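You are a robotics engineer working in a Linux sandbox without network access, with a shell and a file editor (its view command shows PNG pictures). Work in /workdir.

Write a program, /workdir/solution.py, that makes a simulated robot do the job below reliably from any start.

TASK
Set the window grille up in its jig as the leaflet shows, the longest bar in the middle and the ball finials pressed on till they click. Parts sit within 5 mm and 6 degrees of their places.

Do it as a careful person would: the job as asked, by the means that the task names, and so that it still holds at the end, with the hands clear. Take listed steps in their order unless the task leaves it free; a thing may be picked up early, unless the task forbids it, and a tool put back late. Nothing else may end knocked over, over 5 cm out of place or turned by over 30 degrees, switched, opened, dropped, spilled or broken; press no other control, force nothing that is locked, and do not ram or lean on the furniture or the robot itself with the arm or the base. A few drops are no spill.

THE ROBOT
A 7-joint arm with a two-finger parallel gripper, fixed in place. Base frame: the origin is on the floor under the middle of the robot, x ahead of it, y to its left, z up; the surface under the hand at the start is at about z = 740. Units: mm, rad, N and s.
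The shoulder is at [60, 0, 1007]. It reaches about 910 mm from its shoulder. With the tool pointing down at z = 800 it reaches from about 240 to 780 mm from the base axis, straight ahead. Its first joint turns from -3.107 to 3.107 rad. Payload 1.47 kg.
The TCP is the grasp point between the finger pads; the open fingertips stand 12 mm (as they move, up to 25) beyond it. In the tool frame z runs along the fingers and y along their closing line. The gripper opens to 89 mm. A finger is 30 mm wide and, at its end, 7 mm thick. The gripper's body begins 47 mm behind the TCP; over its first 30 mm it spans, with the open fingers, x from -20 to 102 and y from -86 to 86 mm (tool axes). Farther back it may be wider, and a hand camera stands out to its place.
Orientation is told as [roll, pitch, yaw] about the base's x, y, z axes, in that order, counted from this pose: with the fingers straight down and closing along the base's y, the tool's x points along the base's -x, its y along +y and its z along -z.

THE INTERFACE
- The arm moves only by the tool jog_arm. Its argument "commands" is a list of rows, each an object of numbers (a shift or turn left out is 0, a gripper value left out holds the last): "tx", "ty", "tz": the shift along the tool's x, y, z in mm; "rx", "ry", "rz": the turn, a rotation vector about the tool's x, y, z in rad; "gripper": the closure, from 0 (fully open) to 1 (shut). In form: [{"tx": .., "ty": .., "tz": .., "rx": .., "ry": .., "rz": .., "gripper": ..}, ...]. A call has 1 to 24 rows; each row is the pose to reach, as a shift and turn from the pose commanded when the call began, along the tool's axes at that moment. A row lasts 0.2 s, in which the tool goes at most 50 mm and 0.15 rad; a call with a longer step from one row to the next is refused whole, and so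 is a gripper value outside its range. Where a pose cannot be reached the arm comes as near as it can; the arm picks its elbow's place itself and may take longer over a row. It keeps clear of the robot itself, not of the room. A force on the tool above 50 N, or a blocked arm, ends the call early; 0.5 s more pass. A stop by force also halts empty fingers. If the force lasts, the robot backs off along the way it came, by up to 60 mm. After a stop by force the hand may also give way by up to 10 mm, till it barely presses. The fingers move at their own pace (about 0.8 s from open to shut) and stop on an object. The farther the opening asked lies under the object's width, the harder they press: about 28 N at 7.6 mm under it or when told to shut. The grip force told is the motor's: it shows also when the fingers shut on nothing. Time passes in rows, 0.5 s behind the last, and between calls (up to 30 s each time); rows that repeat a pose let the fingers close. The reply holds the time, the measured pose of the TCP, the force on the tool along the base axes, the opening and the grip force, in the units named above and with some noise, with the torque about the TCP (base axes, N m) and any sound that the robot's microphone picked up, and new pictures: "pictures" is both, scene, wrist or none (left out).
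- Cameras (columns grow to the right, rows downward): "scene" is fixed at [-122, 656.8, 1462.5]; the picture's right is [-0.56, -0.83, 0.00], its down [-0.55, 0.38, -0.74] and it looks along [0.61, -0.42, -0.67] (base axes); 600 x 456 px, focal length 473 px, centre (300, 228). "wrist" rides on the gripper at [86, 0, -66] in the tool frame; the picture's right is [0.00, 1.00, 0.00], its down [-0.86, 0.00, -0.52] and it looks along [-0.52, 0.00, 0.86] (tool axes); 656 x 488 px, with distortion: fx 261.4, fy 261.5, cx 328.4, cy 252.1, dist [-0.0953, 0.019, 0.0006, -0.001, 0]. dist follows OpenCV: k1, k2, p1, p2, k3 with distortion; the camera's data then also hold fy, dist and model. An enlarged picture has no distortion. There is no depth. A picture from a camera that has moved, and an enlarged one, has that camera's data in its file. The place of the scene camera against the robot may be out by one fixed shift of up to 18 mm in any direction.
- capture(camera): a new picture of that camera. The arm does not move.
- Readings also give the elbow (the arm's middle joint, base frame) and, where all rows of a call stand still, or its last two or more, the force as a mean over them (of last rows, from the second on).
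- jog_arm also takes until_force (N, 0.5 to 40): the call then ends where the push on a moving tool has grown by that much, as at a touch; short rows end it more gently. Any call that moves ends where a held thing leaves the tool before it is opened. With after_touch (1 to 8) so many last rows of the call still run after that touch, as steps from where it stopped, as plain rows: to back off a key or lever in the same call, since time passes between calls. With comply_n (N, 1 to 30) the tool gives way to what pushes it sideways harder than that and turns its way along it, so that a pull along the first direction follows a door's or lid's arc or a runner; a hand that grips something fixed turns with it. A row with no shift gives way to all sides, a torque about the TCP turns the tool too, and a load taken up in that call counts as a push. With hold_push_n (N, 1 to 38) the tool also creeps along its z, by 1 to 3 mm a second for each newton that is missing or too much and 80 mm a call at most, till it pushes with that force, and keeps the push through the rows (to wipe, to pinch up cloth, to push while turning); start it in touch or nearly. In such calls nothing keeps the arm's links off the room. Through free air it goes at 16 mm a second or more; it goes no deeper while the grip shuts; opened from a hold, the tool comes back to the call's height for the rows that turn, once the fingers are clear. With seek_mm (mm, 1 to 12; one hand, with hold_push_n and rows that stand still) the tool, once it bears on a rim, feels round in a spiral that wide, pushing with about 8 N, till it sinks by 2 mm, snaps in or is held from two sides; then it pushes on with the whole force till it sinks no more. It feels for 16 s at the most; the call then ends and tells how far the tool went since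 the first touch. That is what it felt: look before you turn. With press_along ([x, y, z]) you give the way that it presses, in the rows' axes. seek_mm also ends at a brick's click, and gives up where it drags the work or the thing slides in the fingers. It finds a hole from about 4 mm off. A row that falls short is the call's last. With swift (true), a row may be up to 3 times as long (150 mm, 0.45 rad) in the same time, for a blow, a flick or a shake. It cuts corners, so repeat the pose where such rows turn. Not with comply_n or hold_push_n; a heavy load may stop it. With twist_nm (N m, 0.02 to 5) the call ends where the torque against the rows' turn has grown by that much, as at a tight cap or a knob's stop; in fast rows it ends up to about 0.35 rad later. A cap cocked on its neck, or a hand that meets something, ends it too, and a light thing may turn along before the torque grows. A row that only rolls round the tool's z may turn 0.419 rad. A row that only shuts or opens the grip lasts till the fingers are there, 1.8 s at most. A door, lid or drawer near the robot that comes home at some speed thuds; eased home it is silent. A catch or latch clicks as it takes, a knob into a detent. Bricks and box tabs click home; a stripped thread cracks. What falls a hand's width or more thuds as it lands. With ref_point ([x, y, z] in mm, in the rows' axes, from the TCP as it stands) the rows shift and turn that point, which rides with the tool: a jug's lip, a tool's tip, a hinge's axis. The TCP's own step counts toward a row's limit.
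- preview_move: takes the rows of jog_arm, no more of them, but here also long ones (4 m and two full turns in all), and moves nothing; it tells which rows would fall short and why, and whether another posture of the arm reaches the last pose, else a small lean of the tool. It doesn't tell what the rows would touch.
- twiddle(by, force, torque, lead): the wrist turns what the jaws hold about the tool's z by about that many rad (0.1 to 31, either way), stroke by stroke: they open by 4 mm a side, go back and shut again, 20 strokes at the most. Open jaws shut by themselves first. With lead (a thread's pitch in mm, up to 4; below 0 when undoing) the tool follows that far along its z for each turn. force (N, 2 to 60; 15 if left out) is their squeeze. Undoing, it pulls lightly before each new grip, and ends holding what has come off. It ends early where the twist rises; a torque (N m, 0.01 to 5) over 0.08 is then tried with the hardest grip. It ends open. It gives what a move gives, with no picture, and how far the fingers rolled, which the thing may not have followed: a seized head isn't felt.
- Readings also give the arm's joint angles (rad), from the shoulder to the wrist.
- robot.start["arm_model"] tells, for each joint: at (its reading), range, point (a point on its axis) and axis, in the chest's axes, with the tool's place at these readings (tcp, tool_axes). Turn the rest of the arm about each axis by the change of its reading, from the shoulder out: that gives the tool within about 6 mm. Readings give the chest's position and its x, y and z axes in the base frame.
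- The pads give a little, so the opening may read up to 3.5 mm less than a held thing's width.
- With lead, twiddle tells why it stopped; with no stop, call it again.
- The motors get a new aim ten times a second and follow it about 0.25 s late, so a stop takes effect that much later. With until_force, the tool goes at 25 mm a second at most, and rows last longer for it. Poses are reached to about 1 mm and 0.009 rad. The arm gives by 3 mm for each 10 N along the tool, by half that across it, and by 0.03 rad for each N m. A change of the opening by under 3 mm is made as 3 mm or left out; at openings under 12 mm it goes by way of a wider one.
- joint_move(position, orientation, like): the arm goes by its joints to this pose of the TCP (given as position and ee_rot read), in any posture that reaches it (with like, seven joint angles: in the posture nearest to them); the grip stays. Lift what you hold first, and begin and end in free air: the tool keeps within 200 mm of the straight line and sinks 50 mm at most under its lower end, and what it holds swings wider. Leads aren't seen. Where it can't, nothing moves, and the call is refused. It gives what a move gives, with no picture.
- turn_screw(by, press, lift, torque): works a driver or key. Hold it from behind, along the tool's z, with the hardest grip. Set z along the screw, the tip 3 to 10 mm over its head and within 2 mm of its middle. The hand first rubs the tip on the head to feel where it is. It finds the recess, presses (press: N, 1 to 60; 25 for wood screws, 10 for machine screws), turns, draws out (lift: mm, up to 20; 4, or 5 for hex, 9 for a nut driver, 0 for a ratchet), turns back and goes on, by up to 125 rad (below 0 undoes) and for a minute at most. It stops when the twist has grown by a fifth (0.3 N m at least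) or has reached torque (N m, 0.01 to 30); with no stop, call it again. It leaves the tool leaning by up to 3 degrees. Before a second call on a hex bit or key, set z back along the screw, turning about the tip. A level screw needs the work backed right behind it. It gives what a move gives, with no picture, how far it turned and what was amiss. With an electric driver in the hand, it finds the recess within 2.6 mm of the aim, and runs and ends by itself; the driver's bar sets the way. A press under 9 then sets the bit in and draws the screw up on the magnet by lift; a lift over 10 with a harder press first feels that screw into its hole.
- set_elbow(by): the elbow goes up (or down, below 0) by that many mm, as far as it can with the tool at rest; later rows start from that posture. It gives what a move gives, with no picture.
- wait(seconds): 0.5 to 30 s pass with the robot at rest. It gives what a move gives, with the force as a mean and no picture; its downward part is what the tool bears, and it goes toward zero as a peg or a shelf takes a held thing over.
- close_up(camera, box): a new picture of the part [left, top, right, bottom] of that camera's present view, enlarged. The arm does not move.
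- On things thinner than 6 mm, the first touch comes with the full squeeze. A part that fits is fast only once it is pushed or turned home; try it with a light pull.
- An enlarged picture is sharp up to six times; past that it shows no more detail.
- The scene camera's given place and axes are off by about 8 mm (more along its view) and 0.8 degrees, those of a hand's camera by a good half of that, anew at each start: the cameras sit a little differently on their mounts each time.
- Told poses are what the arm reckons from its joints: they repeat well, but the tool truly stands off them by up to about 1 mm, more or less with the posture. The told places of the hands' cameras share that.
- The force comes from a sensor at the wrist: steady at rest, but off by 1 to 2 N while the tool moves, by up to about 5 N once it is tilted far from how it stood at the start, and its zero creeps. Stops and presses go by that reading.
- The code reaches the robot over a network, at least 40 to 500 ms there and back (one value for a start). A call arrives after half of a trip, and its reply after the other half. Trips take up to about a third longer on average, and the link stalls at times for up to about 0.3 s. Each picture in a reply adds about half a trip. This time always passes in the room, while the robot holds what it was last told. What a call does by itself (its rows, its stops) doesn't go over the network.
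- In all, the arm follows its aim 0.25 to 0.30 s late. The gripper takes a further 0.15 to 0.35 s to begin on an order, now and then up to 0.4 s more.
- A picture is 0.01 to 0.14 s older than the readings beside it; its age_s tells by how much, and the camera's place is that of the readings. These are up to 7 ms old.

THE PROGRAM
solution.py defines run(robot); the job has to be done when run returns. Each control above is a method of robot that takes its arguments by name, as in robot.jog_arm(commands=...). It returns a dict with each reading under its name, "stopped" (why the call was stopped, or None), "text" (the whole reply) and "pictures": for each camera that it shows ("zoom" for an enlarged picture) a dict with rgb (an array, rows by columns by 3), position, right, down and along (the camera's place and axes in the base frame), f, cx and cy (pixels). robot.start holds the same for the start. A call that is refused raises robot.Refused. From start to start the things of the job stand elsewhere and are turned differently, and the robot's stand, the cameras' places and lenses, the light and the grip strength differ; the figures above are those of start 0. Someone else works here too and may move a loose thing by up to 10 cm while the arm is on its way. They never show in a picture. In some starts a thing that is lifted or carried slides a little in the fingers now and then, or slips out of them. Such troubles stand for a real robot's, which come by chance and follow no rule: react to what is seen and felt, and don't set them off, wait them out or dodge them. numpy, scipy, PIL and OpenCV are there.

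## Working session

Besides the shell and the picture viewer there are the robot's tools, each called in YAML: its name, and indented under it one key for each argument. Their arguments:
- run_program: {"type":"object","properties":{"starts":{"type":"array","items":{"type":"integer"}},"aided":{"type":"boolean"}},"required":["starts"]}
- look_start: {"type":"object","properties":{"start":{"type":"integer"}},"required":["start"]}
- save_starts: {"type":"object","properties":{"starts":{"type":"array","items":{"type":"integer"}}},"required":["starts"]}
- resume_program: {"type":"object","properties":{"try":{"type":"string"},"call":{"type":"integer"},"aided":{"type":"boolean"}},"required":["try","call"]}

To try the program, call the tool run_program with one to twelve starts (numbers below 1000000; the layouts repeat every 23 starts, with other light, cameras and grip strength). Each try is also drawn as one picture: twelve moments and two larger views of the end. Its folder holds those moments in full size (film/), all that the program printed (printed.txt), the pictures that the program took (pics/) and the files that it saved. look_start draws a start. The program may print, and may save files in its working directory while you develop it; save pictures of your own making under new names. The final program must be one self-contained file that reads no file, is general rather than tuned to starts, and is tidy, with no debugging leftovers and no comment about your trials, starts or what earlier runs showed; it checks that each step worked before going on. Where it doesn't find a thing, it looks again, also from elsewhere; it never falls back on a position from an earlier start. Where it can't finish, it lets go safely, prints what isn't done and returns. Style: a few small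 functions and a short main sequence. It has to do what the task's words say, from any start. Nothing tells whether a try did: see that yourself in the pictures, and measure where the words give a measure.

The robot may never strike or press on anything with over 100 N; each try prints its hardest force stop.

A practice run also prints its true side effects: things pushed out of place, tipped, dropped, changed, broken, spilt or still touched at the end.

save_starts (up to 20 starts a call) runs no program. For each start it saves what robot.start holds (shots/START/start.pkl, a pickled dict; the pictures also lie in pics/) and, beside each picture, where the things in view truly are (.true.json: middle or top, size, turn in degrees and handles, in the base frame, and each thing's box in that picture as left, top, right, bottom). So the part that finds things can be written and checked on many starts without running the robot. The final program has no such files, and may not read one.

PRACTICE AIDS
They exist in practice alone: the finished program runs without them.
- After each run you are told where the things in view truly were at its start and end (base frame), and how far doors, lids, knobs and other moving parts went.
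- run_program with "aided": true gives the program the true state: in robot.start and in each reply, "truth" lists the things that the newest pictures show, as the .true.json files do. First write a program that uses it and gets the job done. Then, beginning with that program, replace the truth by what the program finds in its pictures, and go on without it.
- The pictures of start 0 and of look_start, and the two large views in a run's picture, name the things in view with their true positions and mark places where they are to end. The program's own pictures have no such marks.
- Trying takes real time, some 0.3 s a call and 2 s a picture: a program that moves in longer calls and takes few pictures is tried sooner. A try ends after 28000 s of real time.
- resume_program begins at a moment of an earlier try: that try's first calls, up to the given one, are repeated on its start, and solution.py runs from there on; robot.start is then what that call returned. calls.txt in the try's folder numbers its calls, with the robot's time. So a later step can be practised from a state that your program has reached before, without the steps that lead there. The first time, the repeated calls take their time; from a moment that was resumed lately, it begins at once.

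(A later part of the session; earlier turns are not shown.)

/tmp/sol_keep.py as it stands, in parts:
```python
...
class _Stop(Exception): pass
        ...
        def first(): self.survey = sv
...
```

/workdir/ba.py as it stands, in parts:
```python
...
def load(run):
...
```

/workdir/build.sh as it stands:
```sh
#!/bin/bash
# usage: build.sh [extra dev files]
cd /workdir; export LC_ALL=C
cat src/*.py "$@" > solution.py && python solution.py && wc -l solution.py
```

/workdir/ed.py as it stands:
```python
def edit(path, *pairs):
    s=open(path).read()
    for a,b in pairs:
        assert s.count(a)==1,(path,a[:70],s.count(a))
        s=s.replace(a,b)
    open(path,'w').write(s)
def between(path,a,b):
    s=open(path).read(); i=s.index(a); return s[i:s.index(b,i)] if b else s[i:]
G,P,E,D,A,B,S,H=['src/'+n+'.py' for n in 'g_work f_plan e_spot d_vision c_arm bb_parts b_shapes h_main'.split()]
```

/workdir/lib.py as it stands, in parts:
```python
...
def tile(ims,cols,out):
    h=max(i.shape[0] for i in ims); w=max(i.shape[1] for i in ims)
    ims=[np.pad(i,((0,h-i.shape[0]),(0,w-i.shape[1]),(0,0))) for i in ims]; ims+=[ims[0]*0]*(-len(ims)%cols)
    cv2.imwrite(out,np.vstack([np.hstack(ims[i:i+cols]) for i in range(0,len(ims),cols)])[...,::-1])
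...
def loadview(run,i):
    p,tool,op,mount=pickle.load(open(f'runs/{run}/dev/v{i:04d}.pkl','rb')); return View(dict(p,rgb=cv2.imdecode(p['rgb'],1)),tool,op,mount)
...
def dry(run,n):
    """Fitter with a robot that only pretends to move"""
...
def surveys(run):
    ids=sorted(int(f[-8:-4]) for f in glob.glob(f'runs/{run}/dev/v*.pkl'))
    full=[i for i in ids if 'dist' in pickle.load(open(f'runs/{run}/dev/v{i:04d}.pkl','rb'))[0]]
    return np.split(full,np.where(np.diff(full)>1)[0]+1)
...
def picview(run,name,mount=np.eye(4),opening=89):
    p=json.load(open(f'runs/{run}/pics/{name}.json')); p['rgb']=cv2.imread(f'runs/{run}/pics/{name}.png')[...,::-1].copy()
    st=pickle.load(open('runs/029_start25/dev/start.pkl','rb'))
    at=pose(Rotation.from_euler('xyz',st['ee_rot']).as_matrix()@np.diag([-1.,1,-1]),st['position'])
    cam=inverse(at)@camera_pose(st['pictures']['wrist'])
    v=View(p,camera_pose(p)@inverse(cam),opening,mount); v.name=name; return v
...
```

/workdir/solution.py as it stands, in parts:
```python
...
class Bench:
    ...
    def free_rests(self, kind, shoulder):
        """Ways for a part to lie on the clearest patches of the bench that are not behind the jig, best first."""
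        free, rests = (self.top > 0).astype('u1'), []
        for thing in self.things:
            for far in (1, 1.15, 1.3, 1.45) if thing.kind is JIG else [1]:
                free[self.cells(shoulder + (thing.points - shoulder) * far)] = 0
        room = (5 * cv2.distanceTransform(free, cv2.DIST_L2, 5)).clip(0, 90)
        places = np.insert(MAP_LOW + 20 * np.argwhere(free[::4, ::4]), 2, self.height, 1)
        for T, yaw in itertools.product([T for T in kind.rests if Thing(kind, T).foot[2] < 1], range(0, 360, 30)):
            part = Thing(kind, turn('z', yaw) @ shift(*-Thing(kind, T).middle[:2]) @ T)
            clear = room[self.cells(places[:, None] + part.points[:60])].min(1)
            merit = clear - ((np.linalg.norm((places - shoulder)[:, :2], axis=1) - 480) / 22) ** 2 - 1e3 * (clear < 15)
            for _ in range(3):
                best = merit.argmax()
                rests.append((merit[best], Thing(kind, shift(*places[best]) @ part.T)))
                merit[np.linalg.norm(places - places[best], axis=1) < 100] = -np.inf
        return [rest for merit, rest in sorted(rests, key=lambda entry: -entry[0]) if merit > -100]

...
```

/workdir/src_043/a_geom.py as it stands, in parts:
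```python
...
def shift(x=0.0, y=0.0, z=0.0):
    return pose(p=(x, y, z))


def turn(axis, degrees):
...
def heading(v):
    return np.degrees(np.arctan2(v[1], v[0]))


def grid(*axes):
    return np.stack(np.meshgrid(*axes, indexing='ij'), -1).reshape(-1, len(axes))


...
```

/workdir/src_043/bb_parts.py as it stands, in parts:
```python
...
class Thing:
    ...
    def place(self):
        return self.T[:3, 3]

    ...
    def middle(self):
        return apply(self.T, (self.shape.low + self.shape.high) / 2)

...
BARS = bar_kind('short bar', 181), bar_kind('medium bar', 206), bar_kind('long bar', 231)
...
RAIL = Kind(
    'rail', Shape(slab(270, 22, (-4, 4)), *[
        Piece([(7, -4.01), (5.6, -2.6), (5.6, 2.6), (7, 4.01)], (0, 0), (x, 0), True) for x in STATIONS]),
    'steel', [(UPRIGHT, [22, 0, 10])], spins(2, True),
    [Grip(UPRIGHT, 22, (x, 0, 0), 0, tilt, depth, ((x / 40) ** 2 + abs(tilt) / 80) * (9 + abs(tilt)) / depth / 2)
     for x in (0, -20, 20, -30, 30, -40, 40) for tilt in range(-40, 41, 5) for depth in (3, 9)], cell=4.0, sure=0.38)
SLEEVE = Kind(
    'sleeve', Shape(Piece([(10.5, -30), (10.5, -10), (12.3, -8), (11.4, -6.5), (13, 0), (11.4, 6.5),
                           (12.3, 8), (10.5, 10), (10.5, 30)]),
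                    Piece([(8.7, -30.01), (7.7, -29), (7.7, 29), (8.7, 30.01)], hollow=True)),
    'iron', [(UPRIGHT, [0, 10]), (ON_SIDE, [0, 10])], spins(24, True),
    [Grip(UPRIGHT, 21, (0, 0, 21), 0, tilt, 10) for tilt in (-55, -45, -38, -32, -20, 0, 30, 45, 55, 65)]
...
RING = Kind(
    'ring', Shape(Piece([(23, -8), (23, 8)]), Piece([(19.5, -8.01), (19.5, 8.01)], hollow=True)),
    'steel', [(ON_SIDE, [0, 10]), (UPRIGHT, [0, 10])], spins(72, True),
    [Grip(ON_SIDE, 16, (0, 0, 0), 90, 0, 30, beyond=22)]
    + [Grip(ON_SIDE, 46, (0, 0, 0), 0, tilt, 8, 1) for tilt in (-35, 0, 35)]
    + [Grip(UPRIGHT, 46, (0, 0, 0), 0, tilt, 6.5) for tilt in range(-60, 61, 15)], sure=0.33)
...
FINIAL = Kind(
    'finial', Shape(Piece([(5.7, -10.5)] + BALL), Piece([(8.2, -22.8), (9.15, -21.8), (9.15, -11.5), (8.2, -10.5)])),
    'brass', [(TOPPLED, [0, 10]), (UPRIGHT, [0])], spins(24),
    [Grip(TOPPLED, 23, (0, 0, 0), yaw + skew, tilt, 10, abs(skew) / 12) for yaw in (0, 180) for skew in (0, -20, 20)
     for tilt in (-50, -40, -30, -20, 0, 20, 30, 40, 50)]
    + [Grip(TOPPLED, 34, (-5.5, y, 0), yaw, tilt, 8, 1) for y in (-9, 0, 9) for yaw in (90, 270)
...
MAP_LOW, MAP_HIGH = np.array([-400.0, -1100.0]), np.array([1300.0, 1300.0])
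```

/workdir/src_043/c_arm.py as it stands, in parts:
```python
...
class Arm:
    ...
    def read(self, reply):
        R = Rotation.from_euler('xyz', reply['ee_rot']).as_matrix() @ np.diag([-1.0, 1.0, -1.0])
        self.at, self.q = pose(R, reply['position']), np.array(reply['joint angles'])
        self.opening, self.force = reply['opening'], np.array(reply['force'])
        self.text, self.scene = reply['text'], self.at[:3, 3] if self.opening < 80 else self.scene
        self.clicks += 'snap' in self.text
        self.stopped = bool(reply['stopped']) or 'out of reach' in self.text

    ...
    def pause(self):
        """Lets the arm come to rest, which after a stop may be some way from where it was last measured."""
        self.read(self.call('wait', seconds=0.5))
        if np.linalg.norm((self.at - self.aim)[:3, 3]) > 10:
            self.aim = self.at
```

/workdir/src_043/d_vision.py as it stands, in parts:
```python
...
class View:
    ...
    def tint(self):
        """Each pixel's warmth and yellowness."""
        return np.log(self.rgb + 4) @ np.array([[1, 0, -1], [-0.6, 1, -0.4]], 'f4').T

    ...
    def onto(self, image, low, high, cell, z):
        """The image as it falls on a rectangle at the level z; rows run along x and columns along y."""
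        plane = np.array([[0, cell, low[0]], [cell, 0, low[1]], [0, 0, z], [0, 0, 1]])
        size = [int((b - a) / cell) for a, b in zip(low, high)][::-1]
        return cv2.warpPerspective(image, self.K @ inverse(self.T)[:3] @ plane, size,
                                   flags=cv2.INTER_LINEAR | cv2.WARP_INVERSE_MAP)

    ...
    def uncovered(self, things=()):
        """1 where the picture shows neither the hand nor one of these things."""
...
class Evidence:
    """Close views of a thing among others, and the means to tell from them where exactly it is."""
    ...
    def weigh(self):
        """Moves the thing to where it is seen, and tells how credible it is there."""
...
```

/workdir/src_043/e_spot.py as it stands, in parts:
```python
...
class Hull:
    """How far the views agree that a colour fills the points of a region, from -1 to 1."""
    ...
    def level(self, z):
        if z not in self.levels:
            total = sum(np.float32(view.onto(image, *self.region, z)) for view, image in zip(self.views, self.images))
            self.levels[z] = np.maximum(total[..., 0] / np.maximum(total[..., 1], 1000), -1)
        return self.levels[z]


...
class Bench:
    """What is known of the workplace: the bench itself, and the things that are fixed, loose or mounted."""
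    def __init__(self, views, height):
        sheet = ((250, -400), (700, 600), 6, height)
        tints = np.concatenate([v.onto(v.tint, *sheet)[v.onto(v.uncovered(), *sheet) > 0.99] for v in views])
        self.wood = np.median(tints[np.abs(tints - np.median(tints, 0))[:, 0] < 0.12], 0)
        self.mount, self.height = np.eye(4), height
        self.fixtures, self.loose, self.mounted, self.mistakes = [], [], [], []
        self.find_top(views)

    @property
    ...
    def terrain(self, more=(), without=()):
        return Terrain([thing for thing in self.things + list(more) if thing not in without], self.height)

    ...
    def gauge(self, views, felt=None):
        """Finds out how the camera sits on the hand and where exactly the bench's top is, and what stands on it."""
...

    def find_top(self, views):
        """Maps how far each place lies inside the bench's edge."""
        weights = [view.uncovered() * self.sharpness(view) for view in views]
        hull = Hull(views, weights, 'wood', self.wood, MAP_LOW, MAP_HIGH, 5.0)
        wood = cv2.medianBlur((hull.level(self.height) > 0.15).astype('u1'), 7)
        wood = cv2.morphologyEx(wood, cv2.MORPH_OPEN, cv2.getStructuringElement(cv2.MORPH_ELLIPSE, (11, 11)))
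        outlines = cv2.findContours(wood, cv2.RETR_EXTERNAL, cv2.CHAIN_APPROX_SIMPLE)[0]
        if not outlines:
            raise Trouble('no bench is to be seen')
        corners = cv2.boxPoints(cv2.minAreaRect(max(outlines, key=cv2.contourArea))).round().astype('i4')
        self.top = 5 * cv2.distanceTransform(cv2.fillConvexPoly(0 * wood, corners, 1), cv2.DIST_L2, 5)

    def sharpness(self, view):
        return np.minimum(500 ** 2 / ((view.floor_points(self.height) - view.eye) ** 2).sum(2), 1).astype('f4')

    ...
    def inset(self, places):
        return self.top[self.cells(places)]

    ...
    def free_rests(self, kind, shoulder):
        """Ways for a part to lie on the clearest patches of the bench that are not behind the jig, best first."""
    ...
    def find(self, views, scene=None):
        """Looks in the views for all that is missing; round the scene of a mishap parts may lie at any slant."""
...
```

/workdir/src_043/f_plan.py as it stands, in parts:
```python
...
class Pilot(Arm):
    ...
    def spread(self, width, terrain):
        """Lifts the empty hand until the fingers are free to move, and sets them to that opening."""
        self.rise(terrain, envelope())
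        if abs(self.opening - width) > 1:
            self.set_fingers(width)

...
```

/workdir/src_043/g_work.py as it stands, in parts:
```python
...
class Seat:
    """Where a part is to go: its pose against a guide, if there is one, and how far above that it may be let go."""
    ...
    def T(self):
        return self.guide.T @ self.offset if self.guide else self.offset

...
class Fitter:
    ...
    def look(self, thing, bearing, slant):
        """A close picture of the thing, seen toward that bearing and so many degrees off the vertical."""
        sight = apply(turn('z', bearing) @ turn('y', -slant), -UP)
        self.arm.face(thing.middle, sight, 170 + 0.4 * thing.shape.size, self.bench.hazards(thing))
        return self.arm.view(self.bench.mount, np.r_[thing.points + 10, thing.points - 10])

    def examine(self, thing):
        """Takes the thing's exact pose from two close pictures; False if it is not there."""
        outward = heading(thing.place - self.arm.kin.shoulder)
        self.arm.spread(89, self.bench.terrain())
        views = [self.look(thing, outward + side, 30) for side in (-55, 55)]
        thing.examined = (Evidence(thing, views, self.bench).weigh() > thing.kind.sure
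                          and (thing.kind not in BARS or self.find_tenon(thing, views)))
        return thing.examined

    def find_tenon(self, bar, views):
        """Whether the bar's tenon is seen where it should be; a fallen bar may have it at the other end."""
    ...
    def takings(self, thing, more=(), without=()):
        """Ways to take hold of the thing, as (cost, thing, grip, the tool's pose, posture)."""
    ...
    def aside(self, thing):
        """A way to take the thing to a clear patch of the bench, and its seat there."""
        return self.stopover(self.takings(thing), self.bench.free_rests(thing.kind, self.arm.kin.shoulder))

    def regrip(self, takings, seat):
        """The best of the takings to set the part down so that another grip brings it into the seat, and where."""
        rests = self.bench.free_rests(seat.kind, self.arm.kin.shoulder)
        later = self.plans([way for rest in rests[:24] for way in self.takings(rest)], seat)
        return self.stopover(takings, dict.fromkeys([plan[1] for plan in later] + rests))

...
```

View /workdir/v/x.png

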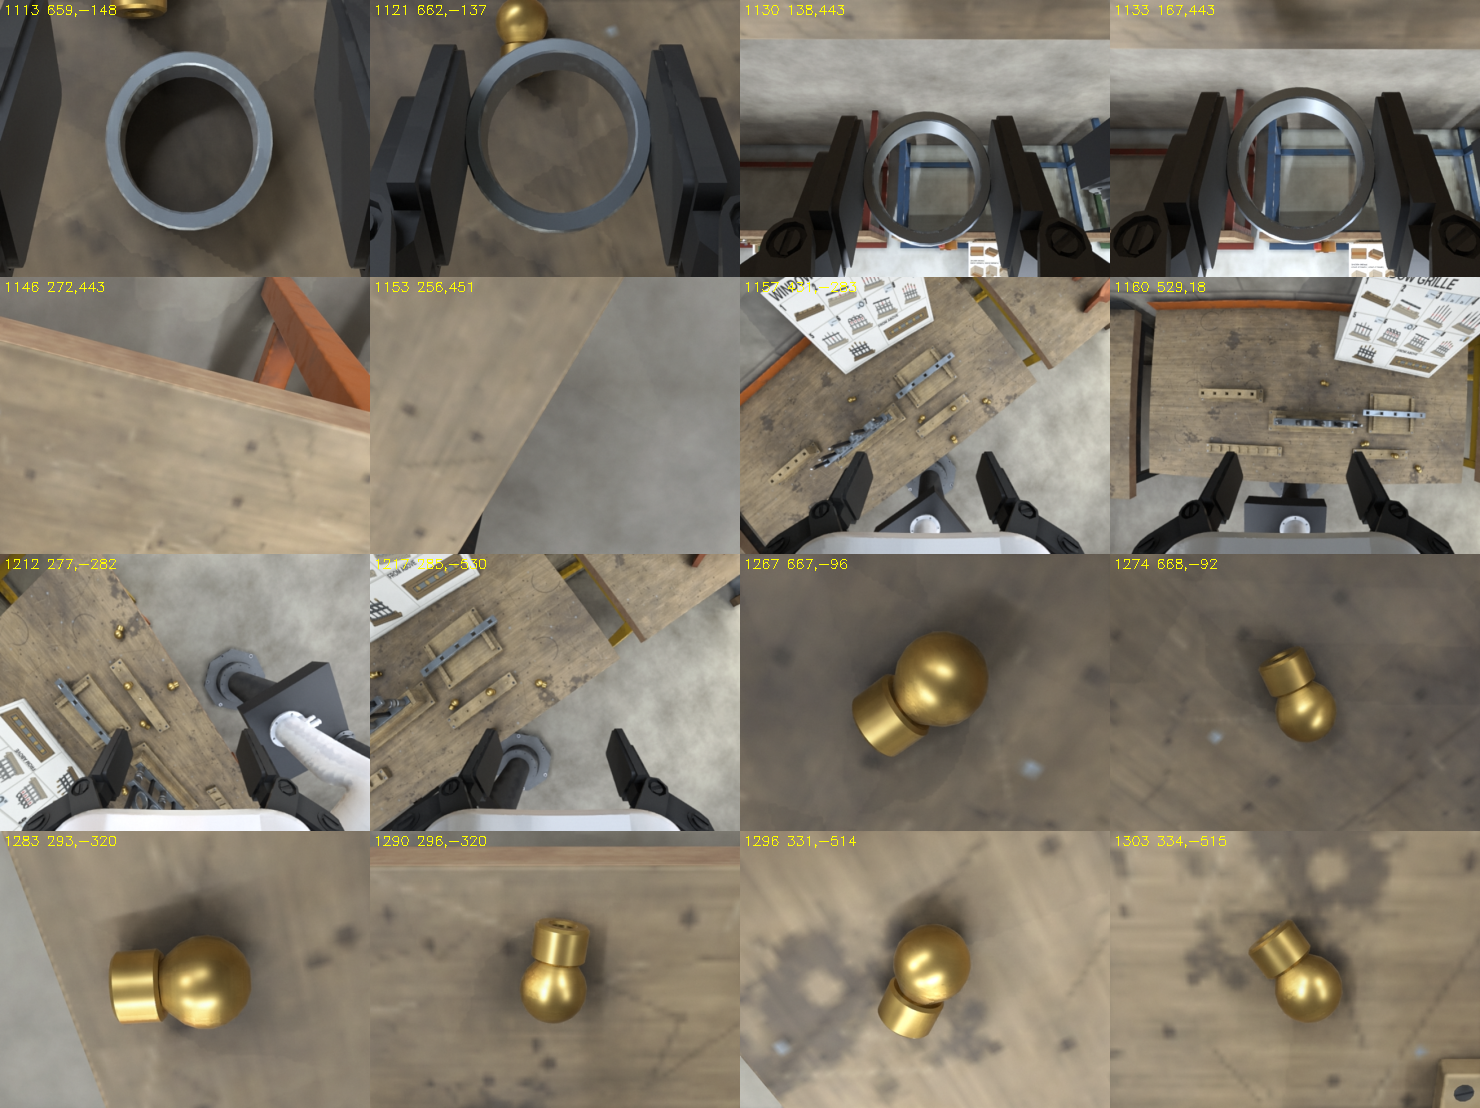

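```bash
cd /workdir && tail -8 lib.py; cat src/d_vision.py | sed -n 1,110p; cat > t_top.py <<'EOF'
from lib import *
def firstviews(run):
    names=sorted((p.split('/')[-1][:-4] for p in glob.glob(f'runs/{run}/pics/*_wrist.png')),key=lambda n:int(n.split('_')[0]))
    return [picview(run,n) for n in names if 0<int(n.split('_')[0])<85]
if __name__=='__main__':
    ims=[]
    for s in range(83,91):
        V=firstviews(f'043_start{s}'); b=Bench(V[:4],740.); t4=b.top.copy(); b.find_top(V); print(s,len(V),b.wood)
        w=[v.uncovered()*b.sharpness(v) for v in V]
        hull=Hull(V,w,'wood',b.wood,MAP_LOW,MAP_HIGH,5.0); lv=hull.level(740.)
        im=np.dstack([np.clip(128+127*lv,0,255)]*3).astype('u1')
        for t,c in ((t4,(0,0,255)),(b.top,(255,0,0))): cv2.drawContours(im,cv2.findContours((t>0).astype('u1'),0,1)[0],-1,c,1)
        ims.append(im)
    tile(ims,4,'v/x.png')
EOF
OMP_NUM_THREADS=1 python t_top.py
```

```text
def picview(run,name,mount=np.eye(4),opening=89):
    p=json.load(open(f'runs/{run}/pics/{name}.json')); p['rgb']=cv2.imread(f'runs/{run}/pics/{name}.png')[...,::-1].copy()
    st=pickle.load(open('runs/029_start25/dev/start.pkl','rb'))
    at=pose(Rotation.from_euler('xyz',st['ee_rot']).as_matrix()@np.diag([-1.,1,-1]),st['position'])
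    cam=inverse(at)@camera_pose(st['pictures']['wrist'])
    v=View(p,camera_pose(p)@inverse(cam),opening,mount); v.name=name; return v
def picnames(run):
    return sorted((f.split('/')[-1][:-4] for f in glob.glob(f'runs/{run}/pics/*.png')),key=lambda s:int(s.split('_')[0]))


# ---------------------------------------------------------------- pictures

CONTRAST = np.array([[0.4, 0.4, 0.2], [1.2, 0.0, -1.2]], 'f4').T


def lens(picture):
    return np.array([[picture['f'], 0, picture['cx'] - 0.5], [0, picture.get('fy', picture['f']), picture['cy'] - 0.5],
                     [0, 0, 1]])


def camera_pose(picture):
    return pose(matrix(rotvec(np.array([picture[axis] for axis in ('right', 'down', 'along')]).T)), picture['position'])


class View:
    """A picture of the wrist camera, rid of its distortion; mount is the camera's true pose against the told one."""

    def __init__(self, picture, tool, opening, mount=np.eye(4)):
        self.f, self.K, self.raw = picture['f'], lens(picture), picture['rgb']
        if 'dist' in picture:
            self.K[:2, 2] *= 1.08
            maps = cv2.initUndistortRectifyMap(lens(picture), np.array(picture['dist']), None, self.K,
                                               [int(1.08 * side) for side in self.raw.shape[1::-1]], cv2.CV_32FC1)
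            self.raw = cv2.remap(self.raw, *maps, cv2.INTER_CUBIC, borderMode=cv2.BORDER_REPLICATE)
        self.told = camera_pose(picture)
        self.hand, self.T = (gripper(round(opening), False), tool), self.told @ mount

    @property
    def rgb(self):
        return cv2.GaussianBlur(self.raw.astype('f4'), (0, 0), 0.7)

    @property
    def eye(self):
        return self.T[:3, 3]

    @property
    def tint(self):
        """Each pixel's warmth and yellowness."""
        return np.log(self.rgb + 4) @ np.array([[1, 0, -1], [-0.6, 1, -0.4]], 'f4').T

    def carried(self, tool):
        """The same picture as if the hand had taken it at this pose."""
        view = copy.copy(self)
        view.hand, view.T = (self.hand[0], tool), tool @ inverse(self.hand[1]) @ self.T
        return view

    def project(self, points):
        seen = apply(inverse(self.T), points) @ self.K.T
        return np.clip(seen[..., :2] / np.maximum(seen[..., 2:], 1e-3), -2e4, 2e4).astype('f4')

    def shows(self, points, border=4):
        pixels = self.project(points)
        return ((pixels > border) & (pixels < np.array(self.raw.shape[1::-1]) - border)).all(-1)

    def remoteness(self, thing):
        """The distance to the thing, made greater as far as it is out of sight."""
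        points = thing.points[:40]
        seen = self.shows(points) & ~hidden(points, self.eye, [self.hand])
        return np.linalg.norm(points - self.eye, axis=1).mean() / (seen.mean() + 0.01)

    def onto(self, image, low, high, cell, z):
        """The image as it falls on a rectangle at the level z; rows run along x and columns along y."""
        plane = np.array([[0, cell, low[0]], [cell, 0, low[1]], [0, 0, z], [0, 0, 1]])
        size = [int((b - a) / cell) for a, b in zip(low, high)][::-1]
        return cv2.warpPerspective(image, self.K @ inverse(self.T)[:3] @ plane, size,
                                   flags=cv2.INTER_LINEAR | cv2.WARP_INVERSE_MAP)

    def floor_points(self, z):
        """Where each pixel's line of sight meets the level z."""
        way = grid(*map(np.arange, self.raw.shape[:2]), [1])[:, [1, 0, 2]] @ (self.T[:3, :3] @ np.linalg.inv(self.K)).T
        return (self.eye + way * (self.eye[2] - z) / np.maximum(-way[:, 2:], 1e-3)).reshape(self.raw.shape)

    def uncovered(self, things=()):
        """1 where the picture shows neither the hand nor one of these things."""
        mask = np.ones(self.raw.shape[:2], 'f4')
        for shape, T in [self.hand] + [(thing.shape, thing.T) for thing in things]:
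            for skin in shape.skins:
                points = apply(T, skin[::1 + len(skin) // 2000])
                pixels = self.project(points[(points - self.eye) @ self.T[:3, 2] > 15])
                if len(pixels):
                    cv2.fillConvexPoly(mask, cv2.convexHull(pixels.round().astype('i4')), 0)
        return cv2.erode(mask, np.ones((3, 3)))

    def likeness(self, colour, wood):
        """From -1 to 1, how much each pixel has that colour; wood is the tint of the bench."""
        warm, yellow = (self.tint - wood).astype('f4').transpose(2, 0, 1)
        grey = self.rgb.mean(2) + 4
        woody = np.minimum(0.14 - np.abs(warm - 0.02), 0.002 * (grey - 30)) / 0.04
        steel = (-warm - 0.15) / 0.08
        if colour == 'iron':
            small = cv2.resize(grey.clip(1, 255).astype('u1'), None, fx=260 / self.f, fy=260 / self.f)
            around = cv2.resize(cv2.medianBlur(small, 91), grey.T.shape)
            value = np.maximum(steel, (np.log(around / grey) - 0.33) / 0.15)
        elif colour == 'paper':
            white = np.minimum((-warm - 0.1) / 0.05, (grey / np.median(np.r_[grey[woody > 0], 99]) - 1.15) / 0.1)
            value = cv2.morphologyEx(white, cv2.MORPH_CLOSE, np.ones((25, 25)))
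        elif colour == 'pale':
            pale, bare = yellow + 0.01 * np.log(grey), (woody > 0) * self.uncovered()
            around = cv2.blur(pale * bare, (121, 121)) / (cv2.blur(bare, (121, 121)) + 1e-6)
            value = cv2.GaussianBlur((pale - around) * bare, (0, 0), 1.2) / 0.025
        else:
            value = {'wood': woody, 'steel': steel, 'brass': (warm + 8 * yellow - 0.52) / 0.2}[colour]
        return np.clip(value, -1, 1).astype('f4')


def calibrate(views, wood, height, felt):
    """The camera's mount and the bench's height (if not felt) that make the bench's marks coincide in all views."""
    marks, pairs = [], []
83 15 [0.36 0.04]
84 15 [0.46 0.03]
85 11 [ 0.49 -0.01]
86 17 [0.25 0.01]
87 15 [ 0.45 -0.03]
88 13 [0.41 0.01]
89 13 [0.39 0.02]
90 15 [0.31 0.02]
```

View /workdir/v/x.png

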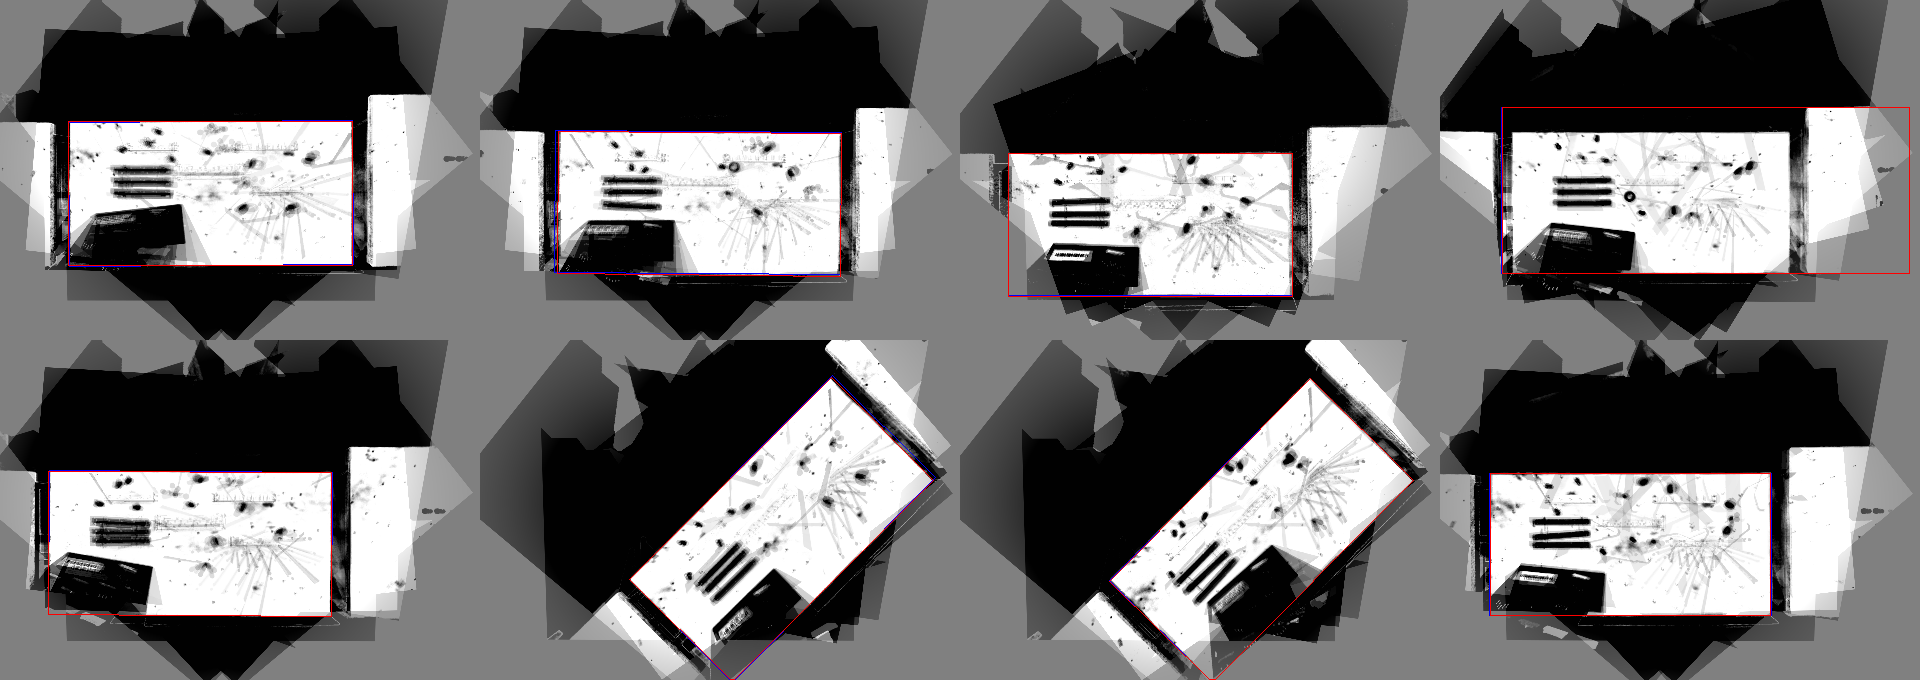

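```bash
cd /workdir && mkdir -p maps && cat > t_top2.py <<'EOF'
from t_top import *
import multiprocessing as mp, os
cv2.setNumThreads(1)
def job(r):
    try:
        if r.startswith('043'): V=firstviews(r)
        else:
            V=[loadview(r,i) for i in surveys(r)[0][:17]]
        b=Bench(V[:4],740.); out=dict(wood=b.wood)
        for k,W in (('4',V[:4]),('all',V)):
            w=[v.uncovered()*b.sharpness(v) for v in W]
            out['lv'+k]=Hull(W,w,'wood',b.wood,MAP_LOW,MAP_HIGH,5.0).level(740.).astype('f2')
            tot=sum(v.onto(np.dstack([(v.tint[...,0]-b.wood[0]).clip(-.5,.5)*x,x]).astype('f4'),MAP_LOW,MAP_HIGH,5.0,740.) for v,x in zip(W,w))
            out['warm'+k]=(tot[...,0]/np.maximum(tot[...,1],1e-3)).astype('f2'); out['w'+k]=tot[...,1].astype('f2')
            b.find_top(W); out['top'+k]=b.top.astype('f2')
        pickle.dump(out,open(f'maps/{r}.pkl','wb')); return r
    except Exception as e: return f'{r} {e}'
runs={}
for p in sorted(glob.glob('runs/0[2-4]*_start*')):
    r=p[5:]
    if r[:3] in('036','037','038','039') : continue
    if r.startswith('043') or (os.path.exists(p+'/dev/v0011.pkl') and open(p+'/dev/log.txt').read(400).count(' 0 ')>1): runs[r.split('start')[1]]=r
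print(len(runs))
with mp.Pool(2) as p: print([r for r in p.imap(job,runs.values()) if ' ' in r])
EOF
OMP_NUM_THREADS=1 timeout 570 python t_top2.py; cat > t_top3.py <<'EOF'
from lib import *
rows=[]
for p in sorted(glob.glob('maps/*.pkl')):
    m=pickle.load(open(p,'rb')); top=m['topall']>0
    out=cv2.distanceTransform((~top).astype('u1'),cv2.DIST_L2,5)*5
    X=grid(*map(np.arange,top.shape)).reshape(*top.shape,2)*5+MAP_LOW
    near=(out>20)&(out<100)&(np.hypot(X[...,0],X[...,1])<550)&(np.hypot(X[...,0],X[...,1])>330)
    sz=lambda t:sorted(np.round(np.array(cv2.minAreaRect(np.argwhere(t>0).astype('f4'))[1])*5).astype(int).tolist())
    rows.append((float(np.percentile(m['warmall'][near].astype('f4'),80)),p[5:-4],m['wood'][0],sz(m['top4']),sz(top)))
for r in sorted(rows)[::-1]: print(f'{r[0]:.2f} {r[1][9:]} w{r[2]:.2f} {r[3][0]}x{r[3][1]} {r[4][0]}x{r[4][1]}',end=' | ')
EOF
OMP_NUM_THREADS=1 python t_top3.py
```

```text
82
[]
-0.19 87 w0.45 725x1420 725x1415 | -0.20 86 w0.25 830x2040 830x2035 | -0.20 65 w0.24 707x1464 711x1446 | -0.20 58 w0.47 711x1503 718x1439 | -0.20 29 w0.42 705x1434 695x1445 | -0.20 39 w0.36 725x1495 725x1475 | -0.20 2 w0.47 717x1447 715x1449 | -0.20 59 w0.39 720x1481 715x1469 | -0.20 12 w0.39 724x1483 725x1443 | -0.21 66 w0.39 714x1418 714x1411 | -0.21 98 w0.46 710x1455 710x1420 | -0.21 56 w0.28 705x1405 705x1405 | -0.21 68 w0.41 716x1458 711x1439 | -0.21 41 w0.44 715x1425 715x1480 | -0.21 85 w0.49 710x1420 715x1420 | -0.21 89 w0.39 728x1428 727x1431 | -0.21 83 w0.36 725x1425 720x1420 | -0.21 61 w0.45 740x1454 735x1435 | -0.21 15 w0.38 717x1450 718x1465 | -0.21 43 w0.48 725x1432 725x1425 | -0.21 36 w0.46 705x1400 705x1395 | -0.21 14 w0.41 719x1465 720x1453 | -0.21 0 w0.38 700x1450 697x1418 | -0.21 40 w0.39 725x1425 725x1414 | -0.21 82 w0.35 725x1450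 725x1472 | -0.21 71 w0.57 705x1430 705x1445 | -0.21 25 w0.39 710x1420 710x1405 | -0.21 53 w0.45 707x1457 714x1457 | -0.21 50 w0.41 720x1425 720x1420 | -0.21 49 w0.35 707x1471 709x1472 | -0.22 73 w0.40 700x1395 705x1404 | -0.22 8 w0.41 721x1414 711x1408 | -0.22 60 w0.31 717x1415 725x1435 | -0.22 69 w0.42 721x1439 718x1411 | -0.22 55 w0.42 715x1430 710x1425 | -0.22 90 w0.31 710x1410 710x1400 | -0.22 10 w0.37 705x1395 705x1395 | -0.22 17 w0.48 725x1480 725x1490 | -0.22 44 w0.39 715x1418 705x1405 | -0.22 48 w0.40 740x1460 735x1435 | -0.22 9 w0.38 720x1415 720x1405 | -0.22 75 w0.61 715x1416 710x1400 | -0.22 67 w0.50 725x1445 725x1464 | -0.22 70 w0.35 725x1432 725x1442 | -0.22 42 w0.46 723x1465 721x1471 | -0.22 38 w0.43 720x1420 720x1410 | -0.22 46 w0.38 723x1494 852x1980 | -0.22 20 w0.50 707x1414 707x1414 | -0.22 11 w0.46 719x1412 711x1414 | -0.22 54 w0.36 725x1450 728x1439 | -0.22 5 w0.40 711x1481 718x1446 | -0.22 13 w0.40 715x1400 710x1400 | -0.22 7 w0.47 711x1428 718x1411 | -0.22 74 w0.36 700x1393 700x1404 | -0.22 45 w0.40 718x1425 718x1407 | -0.22 1 w0.36 697x1407 697x1386 | -0.22 84 w0.46 715x1435 719x1420 | -0.22 79 w0.35 720x1420 720x1425 | -0.22 78 w0.32 710x1420 705x1425 | -0.22 64 w0.36 710x1410 715x1413 | -0.22 37 w0.46 695x1385 695x1385 | -0.22 27 w0.35 710x1410 710x1400 | -0.22 76 w0.36 718x1415 721x1414 | -0.23 31 w0.46 711x1404 707x1393 | -0.23 16 w0.39 700x1390 695x1395 | -0.23 63 w0.35 710x1410 715x1415 | -0.23 88 w0.41 730x1444 725x1428 | -0.23 52 w0.32 725x1430 730x1430 | -0.23 47 w0.28 718x1432 725x1418 | -0.23 34 w0.33 698x1384 693x1382 | -0.23 26 w0.33 837x1948 711x1396 | -0.23 28 w0.45 718x1404 718x1408 | -0.23 18 w0.49 720x1422 722x1410 | -0.23 4 w0.46 720x1410 720x1435 | -0.23 3 w0.32 707x1485 707x1492 | -0.23 62 w0.36 705x1425 705x1415 | -0.24 80 w0.47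 712x1398 707x1400 | -0.24 57 w0.36 718x1416 718x1407 | -0.24 81 w0.39 714x1467 718x1412 | -0.24 72 w0.43 721x1414 714x1407 | -0.24 51 w0.35 707x1407 707x1393 | -0.25 77 w0.41 700x1400 704x1397 | 
```

```bash
cd /workdir && cat > t_top4.py <<'EOF'
from lib import *
def blob(lv,thr):
    wood = cv2.medianBlur((lv > thr).astype('u1'), 7)
    wood = cv2.morphologyEx(wood, cv2.MORPH_OPEN, cv2.getStructuringElement(cv2.MORPH_ELLIPSE, (11, 11)))
    return max(cv2.findContours(wood, cv2.RETR_EXTERNAL, cv2.CHAIN_APPROX_SIMPLE)[0],key=cv2.contourArea)
M={p[14:-4]:pickle.load(open(p,'rb')) for p in sorted(glob.glob('maps/*.pkl'))}
if __name__=='__main__':
  for thr in (.15,.3,.45,.6):
    for k in ('4','all'):
        S={n:sorted(np.array(cv2.minAreaRect(blob(m['lv'+k].astype('f4'),thr))[1])*5) for n,m in M.items()}; A=np.array(list(S.values()))
        print(thr,k,A.min(0),np.median(A,0),A.max(0),[n for n,s in S.items() if not(685<s[0]<745 and 1350<s[1]<1520)])
  # profiles
  for k in ('4','all'):
    ins,gaps=[],[]
    for n,m in M.items():
        lv=m['lv'+k].astype('f4'); c,s,a=cv2.minAreaRect(blob(m['lvall'].astype('f4'),.45))
        if s[0]<s[1]: a+=90
        u,v=turn('z',a)[:2,:2].T
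        P=(np.array(c)+np.arange(-170,171)[:,None,None]*u+np.arange(-70,71)[None,:,None]*v).astype('f4')
        pr=(cv2.remap(lv,P[...,0],P[...,1],cv2.INTER_LINEAR)>.15).mean(1)
        ins.append(pr[40:-40].min()); gaps.append(max(pr[:32].min(),pr[-32:].min()))
    print(k,np.sort(ins)[:8],np.sort(gaps)[-8:])
EOF
OMP_NUM_THREADS=1 python t_top4.py
```

```text
0.15 4 [ 694.47 1379.75] [ 713.08 1421.28] [ 835.93 2040.  ] ['26', '86']
0.15 all [ 688.11 1380.05] [ 713.05 1415.21] [ 849.15 2035.  ] ['46', '86']
0.3 4 [ 694.36 1376.2 ] [ 710.   1410.68] [ 732.38 1489.89] []
0.3 all [ 686.56 1372.89] [ 710.64 1408.57] [ 730. 1490.] []
0.45 4 [ 693.18 1043.99] [ 709.64 1400.67] [ 725.03 1460.53] ['10', '15', '16', '13', '14', '36', '18', '29', '41', '44', '56', '62', '64', '67', '75', '79', '82', '98', '85', '87', '90']
0.45 all [ 686.15 1371.86] [ 707.76 1405.  ] [ 730. 1450.] []
0.6 4 [ 688.04 1040.  ] [ 707.11 1395.  ] [ 725.   1428.66] ['10', '15', '16', '13', '14', '36', '18', '29', '39', '41', '44', '52', '56', '59', '62', '64', '67', '75', '79', '82', '98', '85', '87', '90']
0.6 all [684.64 875.  ] [ 705.85 1403.63] [ 729.02 1445.  ] ['1', '34', '37']
4 [0.32 0.32 0.33 0.33 0.34 0.34 0.36 0.36] [0.01 0.01 0.01 0.02 0.05 0.05 0.06 0.08]
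all [0.29 0.31 0.33 0.33 0.35 0.35 0.35 0.35] [0.01 0.01 0.01 0.01 0.01 0.04 0.06 0.07]
```

```bash
cd /workdir && cat > t_top5.py <<'EOF'
from t_top4 import *
for thr in (-.2,-.1,0.02,.1,.15,.2,.25,.3,.35,.4):
    o=[]
    for k in ('4','all'):
        S={n:sorted(np.array(cv2.minAreaRect(blob(np.where(m['w'+k]>.2,m['lv'+k],-1).astype('f4'),thr))[1])*5) for n,m in M.items()}
        o.append((sum(s[1]>1600 for s in S.values()),sum(s[1]<1350 for s in S.values())))
    print(thr,*[f'merged {a} cut {b}' for a,b in o])
EOF
OMP_NUM_THREADS=1 python t_top5.py
```

```text
-0.2 merged 34 cut 0 merged 18 cut 0
-0.1 merged 20 cut 0 merged 13 cut 0
0.02 merged 10 cut 0 merged 8 cut 0
0.1 merged 3 cut 0 merged 3 cut 0
0.15 merged 2 cut 0 merged 2 cut 0
0.2 merged 0 cut 0 merged 2 cut 0
0.25 merged 0 cut 0 merged 1 cut 0
0.3 merged 0 cut 0 merged 0 cut 0
0.35 merged 0 cut 1 merged 0 cut 0
0.4 merged 0 cut 2 merged 0 cut 0
```

```bash
cd /workdir && python - <<'EOF'
from ed import *
edit(E,('''        self.fixtures, self.loose, self.mounted, self.mistakes = [], [], [], []
        self.find_top(views)''','''        self.fixtures, self.loose, self.mounted, self.mistakes = [], [], [], []
        self.find_top(views, 0.15)'''),
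('''        self.find_top(views)
        self.find(views)''','''        self.find_top(views, 0.4)
        self.find(views)'''),
('''    def find_top(self, views):
        """Maps how far each place lies inside the bench's edge."""''','''    def find_top(self, views, agreement):
        """Maps how far each place lies inside the bench's edge, taking as wood what the views agree on so well."""'''),
("(hull.level(self.height) > 0.15)","(hull.level(self.height) > agreement)"))
edit(G,('''False if it is not there."""
        outward = heading(thing.place - self.arm.kin.shoulder)
        self.arm.spread(89, self.bench.terrain())
        views = [self.look(thing, outward + side, 30) for side in (-55, 55)]
        thing.examined = (Evidence(thing, views, self.bench).weigh() > thing.kind.sure
                          and (thing.kind not in BARS or self.find_tenon(thing, views)))
''','''False if it is not seen there."""
        outward = heading(thing.place - self.arm.kin.shoulder)
        self.arm.spread(89, self.bench.terrain())
        try:
            views = [self.look(thing, outward + side, 30) for side in (-55, 55)]
            thing.examined = (Evidence(thing, views, self.bench).weigh() > thing.kind.sure
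                              and (thing.kind not in BARS or self.find_tenon(thing, views)))
        except Trouble as trouble:
            print(f'No close look at the {thing.kind.name}: {trouble}.')
            thing.examined = False
            self.arm.pause()
'''))
EOF
sed -i 's/for thr in (.*):/for thr in (.45,.5,.55,.6):/' t_top5.py; OMP_NUM_THREADS=1 python t_top5.py
cat > t_top6.py <<'EOF'
from t_top4 import *
# how far inside the new rectangle do the known parts lie, and how do the edges move
worst=[]
for p in sorted(glob.glob('maps/*.pkl')):
    r=p[5:-4]; m=pickle.load(open(p,'rb')); S=sorted(glob.glob(f'runs/{r}/dev/s0*.pkl'))
    if not S: continue
    lv=m['lvall'].astype('f4'); c=cv2.boxPoints(cv2.minAreaRect(blob(lv,.4))).round().astype('i4')
    top=5*cv2.distanceTransform(cv2.fillConvexPoly(np.zeros(lv.shape,'u1'),c,1),cv2.DIST_L2,5)
    b=pickle.load(open(S[0],'rb'))
    if not b['loose']: continue
    worst.append(min((float(top[tuple(np.round((T[:2,3]-MAP_LOW)/5).astype(int))]),k,r) for k,T,e in b['loose']))
print([(round(a),k,r) for a,k,r in sorted(worst)[:10]])
EOF
OMP_NUM_THREADS=1 python t_top6.py
cat > t_86.py <<'EOF'
from t_top import *
V=firstviews('043_start86'); b=Bench(V[:4],740.); b.gauge(V,740.5)
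print([(t.kind.name,*t.middle[:2].round().tolist()) for t in b.things])
for k in (RING,FINIAL,SLEEVE,RAIL):
    R=b.free_rests(k,np.array([60,0,1007.])); print(k.name,len(R),'least inset of first 24/all',min(b.inset(r.middle) for r in R[:24]),min(b.inset(r.middle) for r in R), 'least x',min(r.middle[0] for r in R))
EOF
OMP_NUM_THREADS=1 python t_86.py
```

```text
0.45 merged 0 cut 21 merged 0 cut 0
0.5 merged 0 cut 21 merged 0 cut 0
0.55 merged 0 cut 22 merged 0 cut 2
0.6 merged 0 cut 24 merged 0 cut 2
[(10, 'medium bar', '035_start59'), (30, 'finial', '029_start29'), (30, 'finial', '042_start98'), (32, 'finial', '042_start77'), (35, 'finial', '024_start1'), (35, 'finial', '025_start16'), (35, 'finial', '033_start39'), (35, 'finial', '034_start47'), (35, 'finial', '040_start62'), (35, 'finial', '041_start70')]
[('leaflet', 819.0, -349.0), ('jig', 510.0, -50.0), ('rail rack', 555.0, -380.0), ('ring cradle', 390.0, 221.0), ('peg board', 390.0, -340.0), ('bar rack', 606.0, 276.0), ('finial', 405.0, -273.0), ('finial', 669.0, -95.0), ('finial', 293.0, -319.0), ('finial', 332.0, -513.0), ('finial', 390.0, -387.0), ('rail', 555.0, -380.0), ('rail', 610.0, -380.0), ('rail', 500.0, -380.0), ('ring', 583.0, -155.0), ('ring', 456.0, 389.0), ('ring', 649.0, 68.0), ('ring', 432.0, 444.0), ('long bar', 606.0, 371.0), ('medium bar', 606.0, 323.0), ('medium bar', 606.0, 275.0), ('short bar', 606.0, 180.0), ('short bar', 606.0, 228.0), ('sleeve', 397.0, 21.0), ('sleeve', 446.0, 173.0), ('sleeve', 671.0, 154.0)]
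ring 72 least inset of first 24/all 65.0 65.0 least x 320.0
finial 72 least inset of first 24/all 245.0 65.0 least x 320.0
sleeve 72 least inset of first 24/all 85.0 65.0 least x 320.0
rail 36 least inset of first 24/all 65.0 65.0 least x 320.0
```

```bash
cd /workdir && cat > t_rest.py <<'EOF'
from lib import *
import multiprocessing as mp
cv2.setNumThreads(1)
runs=sorted(glob.glob('runs/04[012]_start*'))
def job(r):
    r=r[5:]; out=[]
    S=sorted(int(p[-8:-4]) for p in glob.glob(f'runs/{r}/dev/s[0-9]*.pkl'))
    for m in (0,50):
        f=dry(r,S[10]); b=f.bench; top=b.top.copy(); b.top=np.where(top>m,top,0)
        ring=[t for t in b.loose if t.kind is RING][0]; ring.T=shift(*ring.place[:2],b.height)@RING.rests[2]
        mid=[t for t in b.mounted if t.kind is RAIL][1]
        try: way,seat=f.regrip(f.takings(ring),Seat(RING, shift(29, 0, 27) @ turn('x', 90), mid)); o=f'ring {b.inset(seat.T[:3,3]):.0f} up {seat.T[2,2]:.0f}'
        except Trouble as e: o='ring FAIL'
        f=dry(r,S[1]); b=f.bench; top=b.top.copy(); b.top=np.where(top>m,top,0)
        for k in (FINIAL,RAIL):
            try: way,seat=f.aside([t for t in b.loose if t.kind is k][0]); o+=f' {k.name} {b.inset(seat.T[:3,3]):.0f}'
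            except Trouble: o+=f' {k.name} FAIL'
        out.append(o)
    return r,out
with mp.Pool(2) as p:
    for r,o in p.imap(job,runs): print(r,*o,sep=' | ',flush=True)
EOF
OMP_NUM_THREADS=1 timeout 570 python t_rest.py
```

```text
040_start60 | ring 95 up 0 finial 95 rail 55 | ring 235 up 0 finial 235 rail 255
040_start61 | ring 245 up 0 finial 245 rail 45 | ring 245 up 0 finial 245 rail 265
040_start62 | ring 105 up 0 finial 150 rail 185 | ring 145 up 0 finial 150 rail 185
040_start63 | ring 245 up 0 finial 240 rail 65 | ring 245 up 0 finial 240 rail 265
040_start64 | ring 125 up 0 finial 110 rail 145 | ring 165 up 0 finial 170 rail 185
040_start65 | ring 116 up 0 finial 102 rail 74 | ring 228 up 0 finial 221 rail 256
040_start66 | ring 109 up 0 finial 116 rail 81 | ring 235 up 0 finial 137 rail 165
040_start69 | ring 116 up 0 finial 109 rail 158 | ring 172 up 0 finial 165 rail 200
041_start67 | ring 105 up 0 finial 245 rail 45 | ring 245 up 0 finial 245 rail 205
041_start68 | ring 242 up 0 finial 228 rail 200 | ring 242 up 0 finial 228 rail 200
041_start70 | ring 231 up 0 finial 133 rail 161 | ring 231 up 0 finial 133 rail 161
041_start71 | ring 115 up 0 finial 120 rail 55 | ring 155 up 0 finial 160 rail 215
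041_start72 | ring 109 up 0 finial 102 rail 242 | ring 228 up 0 finial 228 rail 242
041_start73 | ring 125 up 0 finial 110 rail 185 | ring 165 up 0 finial 145 rail 225
041_start74 | ring 116 up 0 finial 102 rail 74 | ring 242 up 0 finial 130 rail 158
041_start75 | ring 115 up 0 finial 120 rail 135 | ring 175 up 0 finial 160 rail 155
042_start76 | ring 231 up 0 finial 63 rail 74 | ring 245 up 0 finial 154 rail 189
042_start77 | ring 130 up 0 finial 123 rail 161 | ring 130 up 0 finial 130 rail 161
042_start78 | ring 105 up 0 finial 105 rail 65 | ring 245 up 0 finial 225 rail 185
042_start79 | ring 125 up 0 finial 105 rail 135 | ring 145 up 0 finial 245 rail 285
042_start80 | ring 231 up 0 finial 231 rail 217 | ring 231 up 0 finial 231 rail 217
042_start81 | ring 102 up 0 finial 228 rail 172 | ring 242 up 0 finial 228 rail 214
042_start82 | ring 160 up 0 finial 175 rail 185 | ring 160 up 0 finial 175 rail 185
042_start98 | ring 115 up 0 finial 120 rail 160 | ring 155 up 0 finial 160 rail 160
```

```bash
cd /workdir && python - <<'EOF'
from ed import *
edit(E,("free, rests = (self.top > 0).astype('u1'), []","free, rests = (self.top > 50).astype('u1'), []"),
('"""Ways for a part to lie on the clearest patches of the bench that are not behind the jig, best first."""','"""Ways for a part to lie on clear patches, away from the bench\'s edge and not behind the jig, best first."""'))
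EOF
./build.sh && awk 'length>120' solution.py; cp -r src src_044; cp solution.py solution_044.py; md5sum solution.py; for s in 83 84 85 87 88 89 90; do rm -rf runs/043_start$s/pics; done
```

```text
1836 solution.py
39d34d5c8b5998940cdcd5a99b3cd63a  solution.py
```

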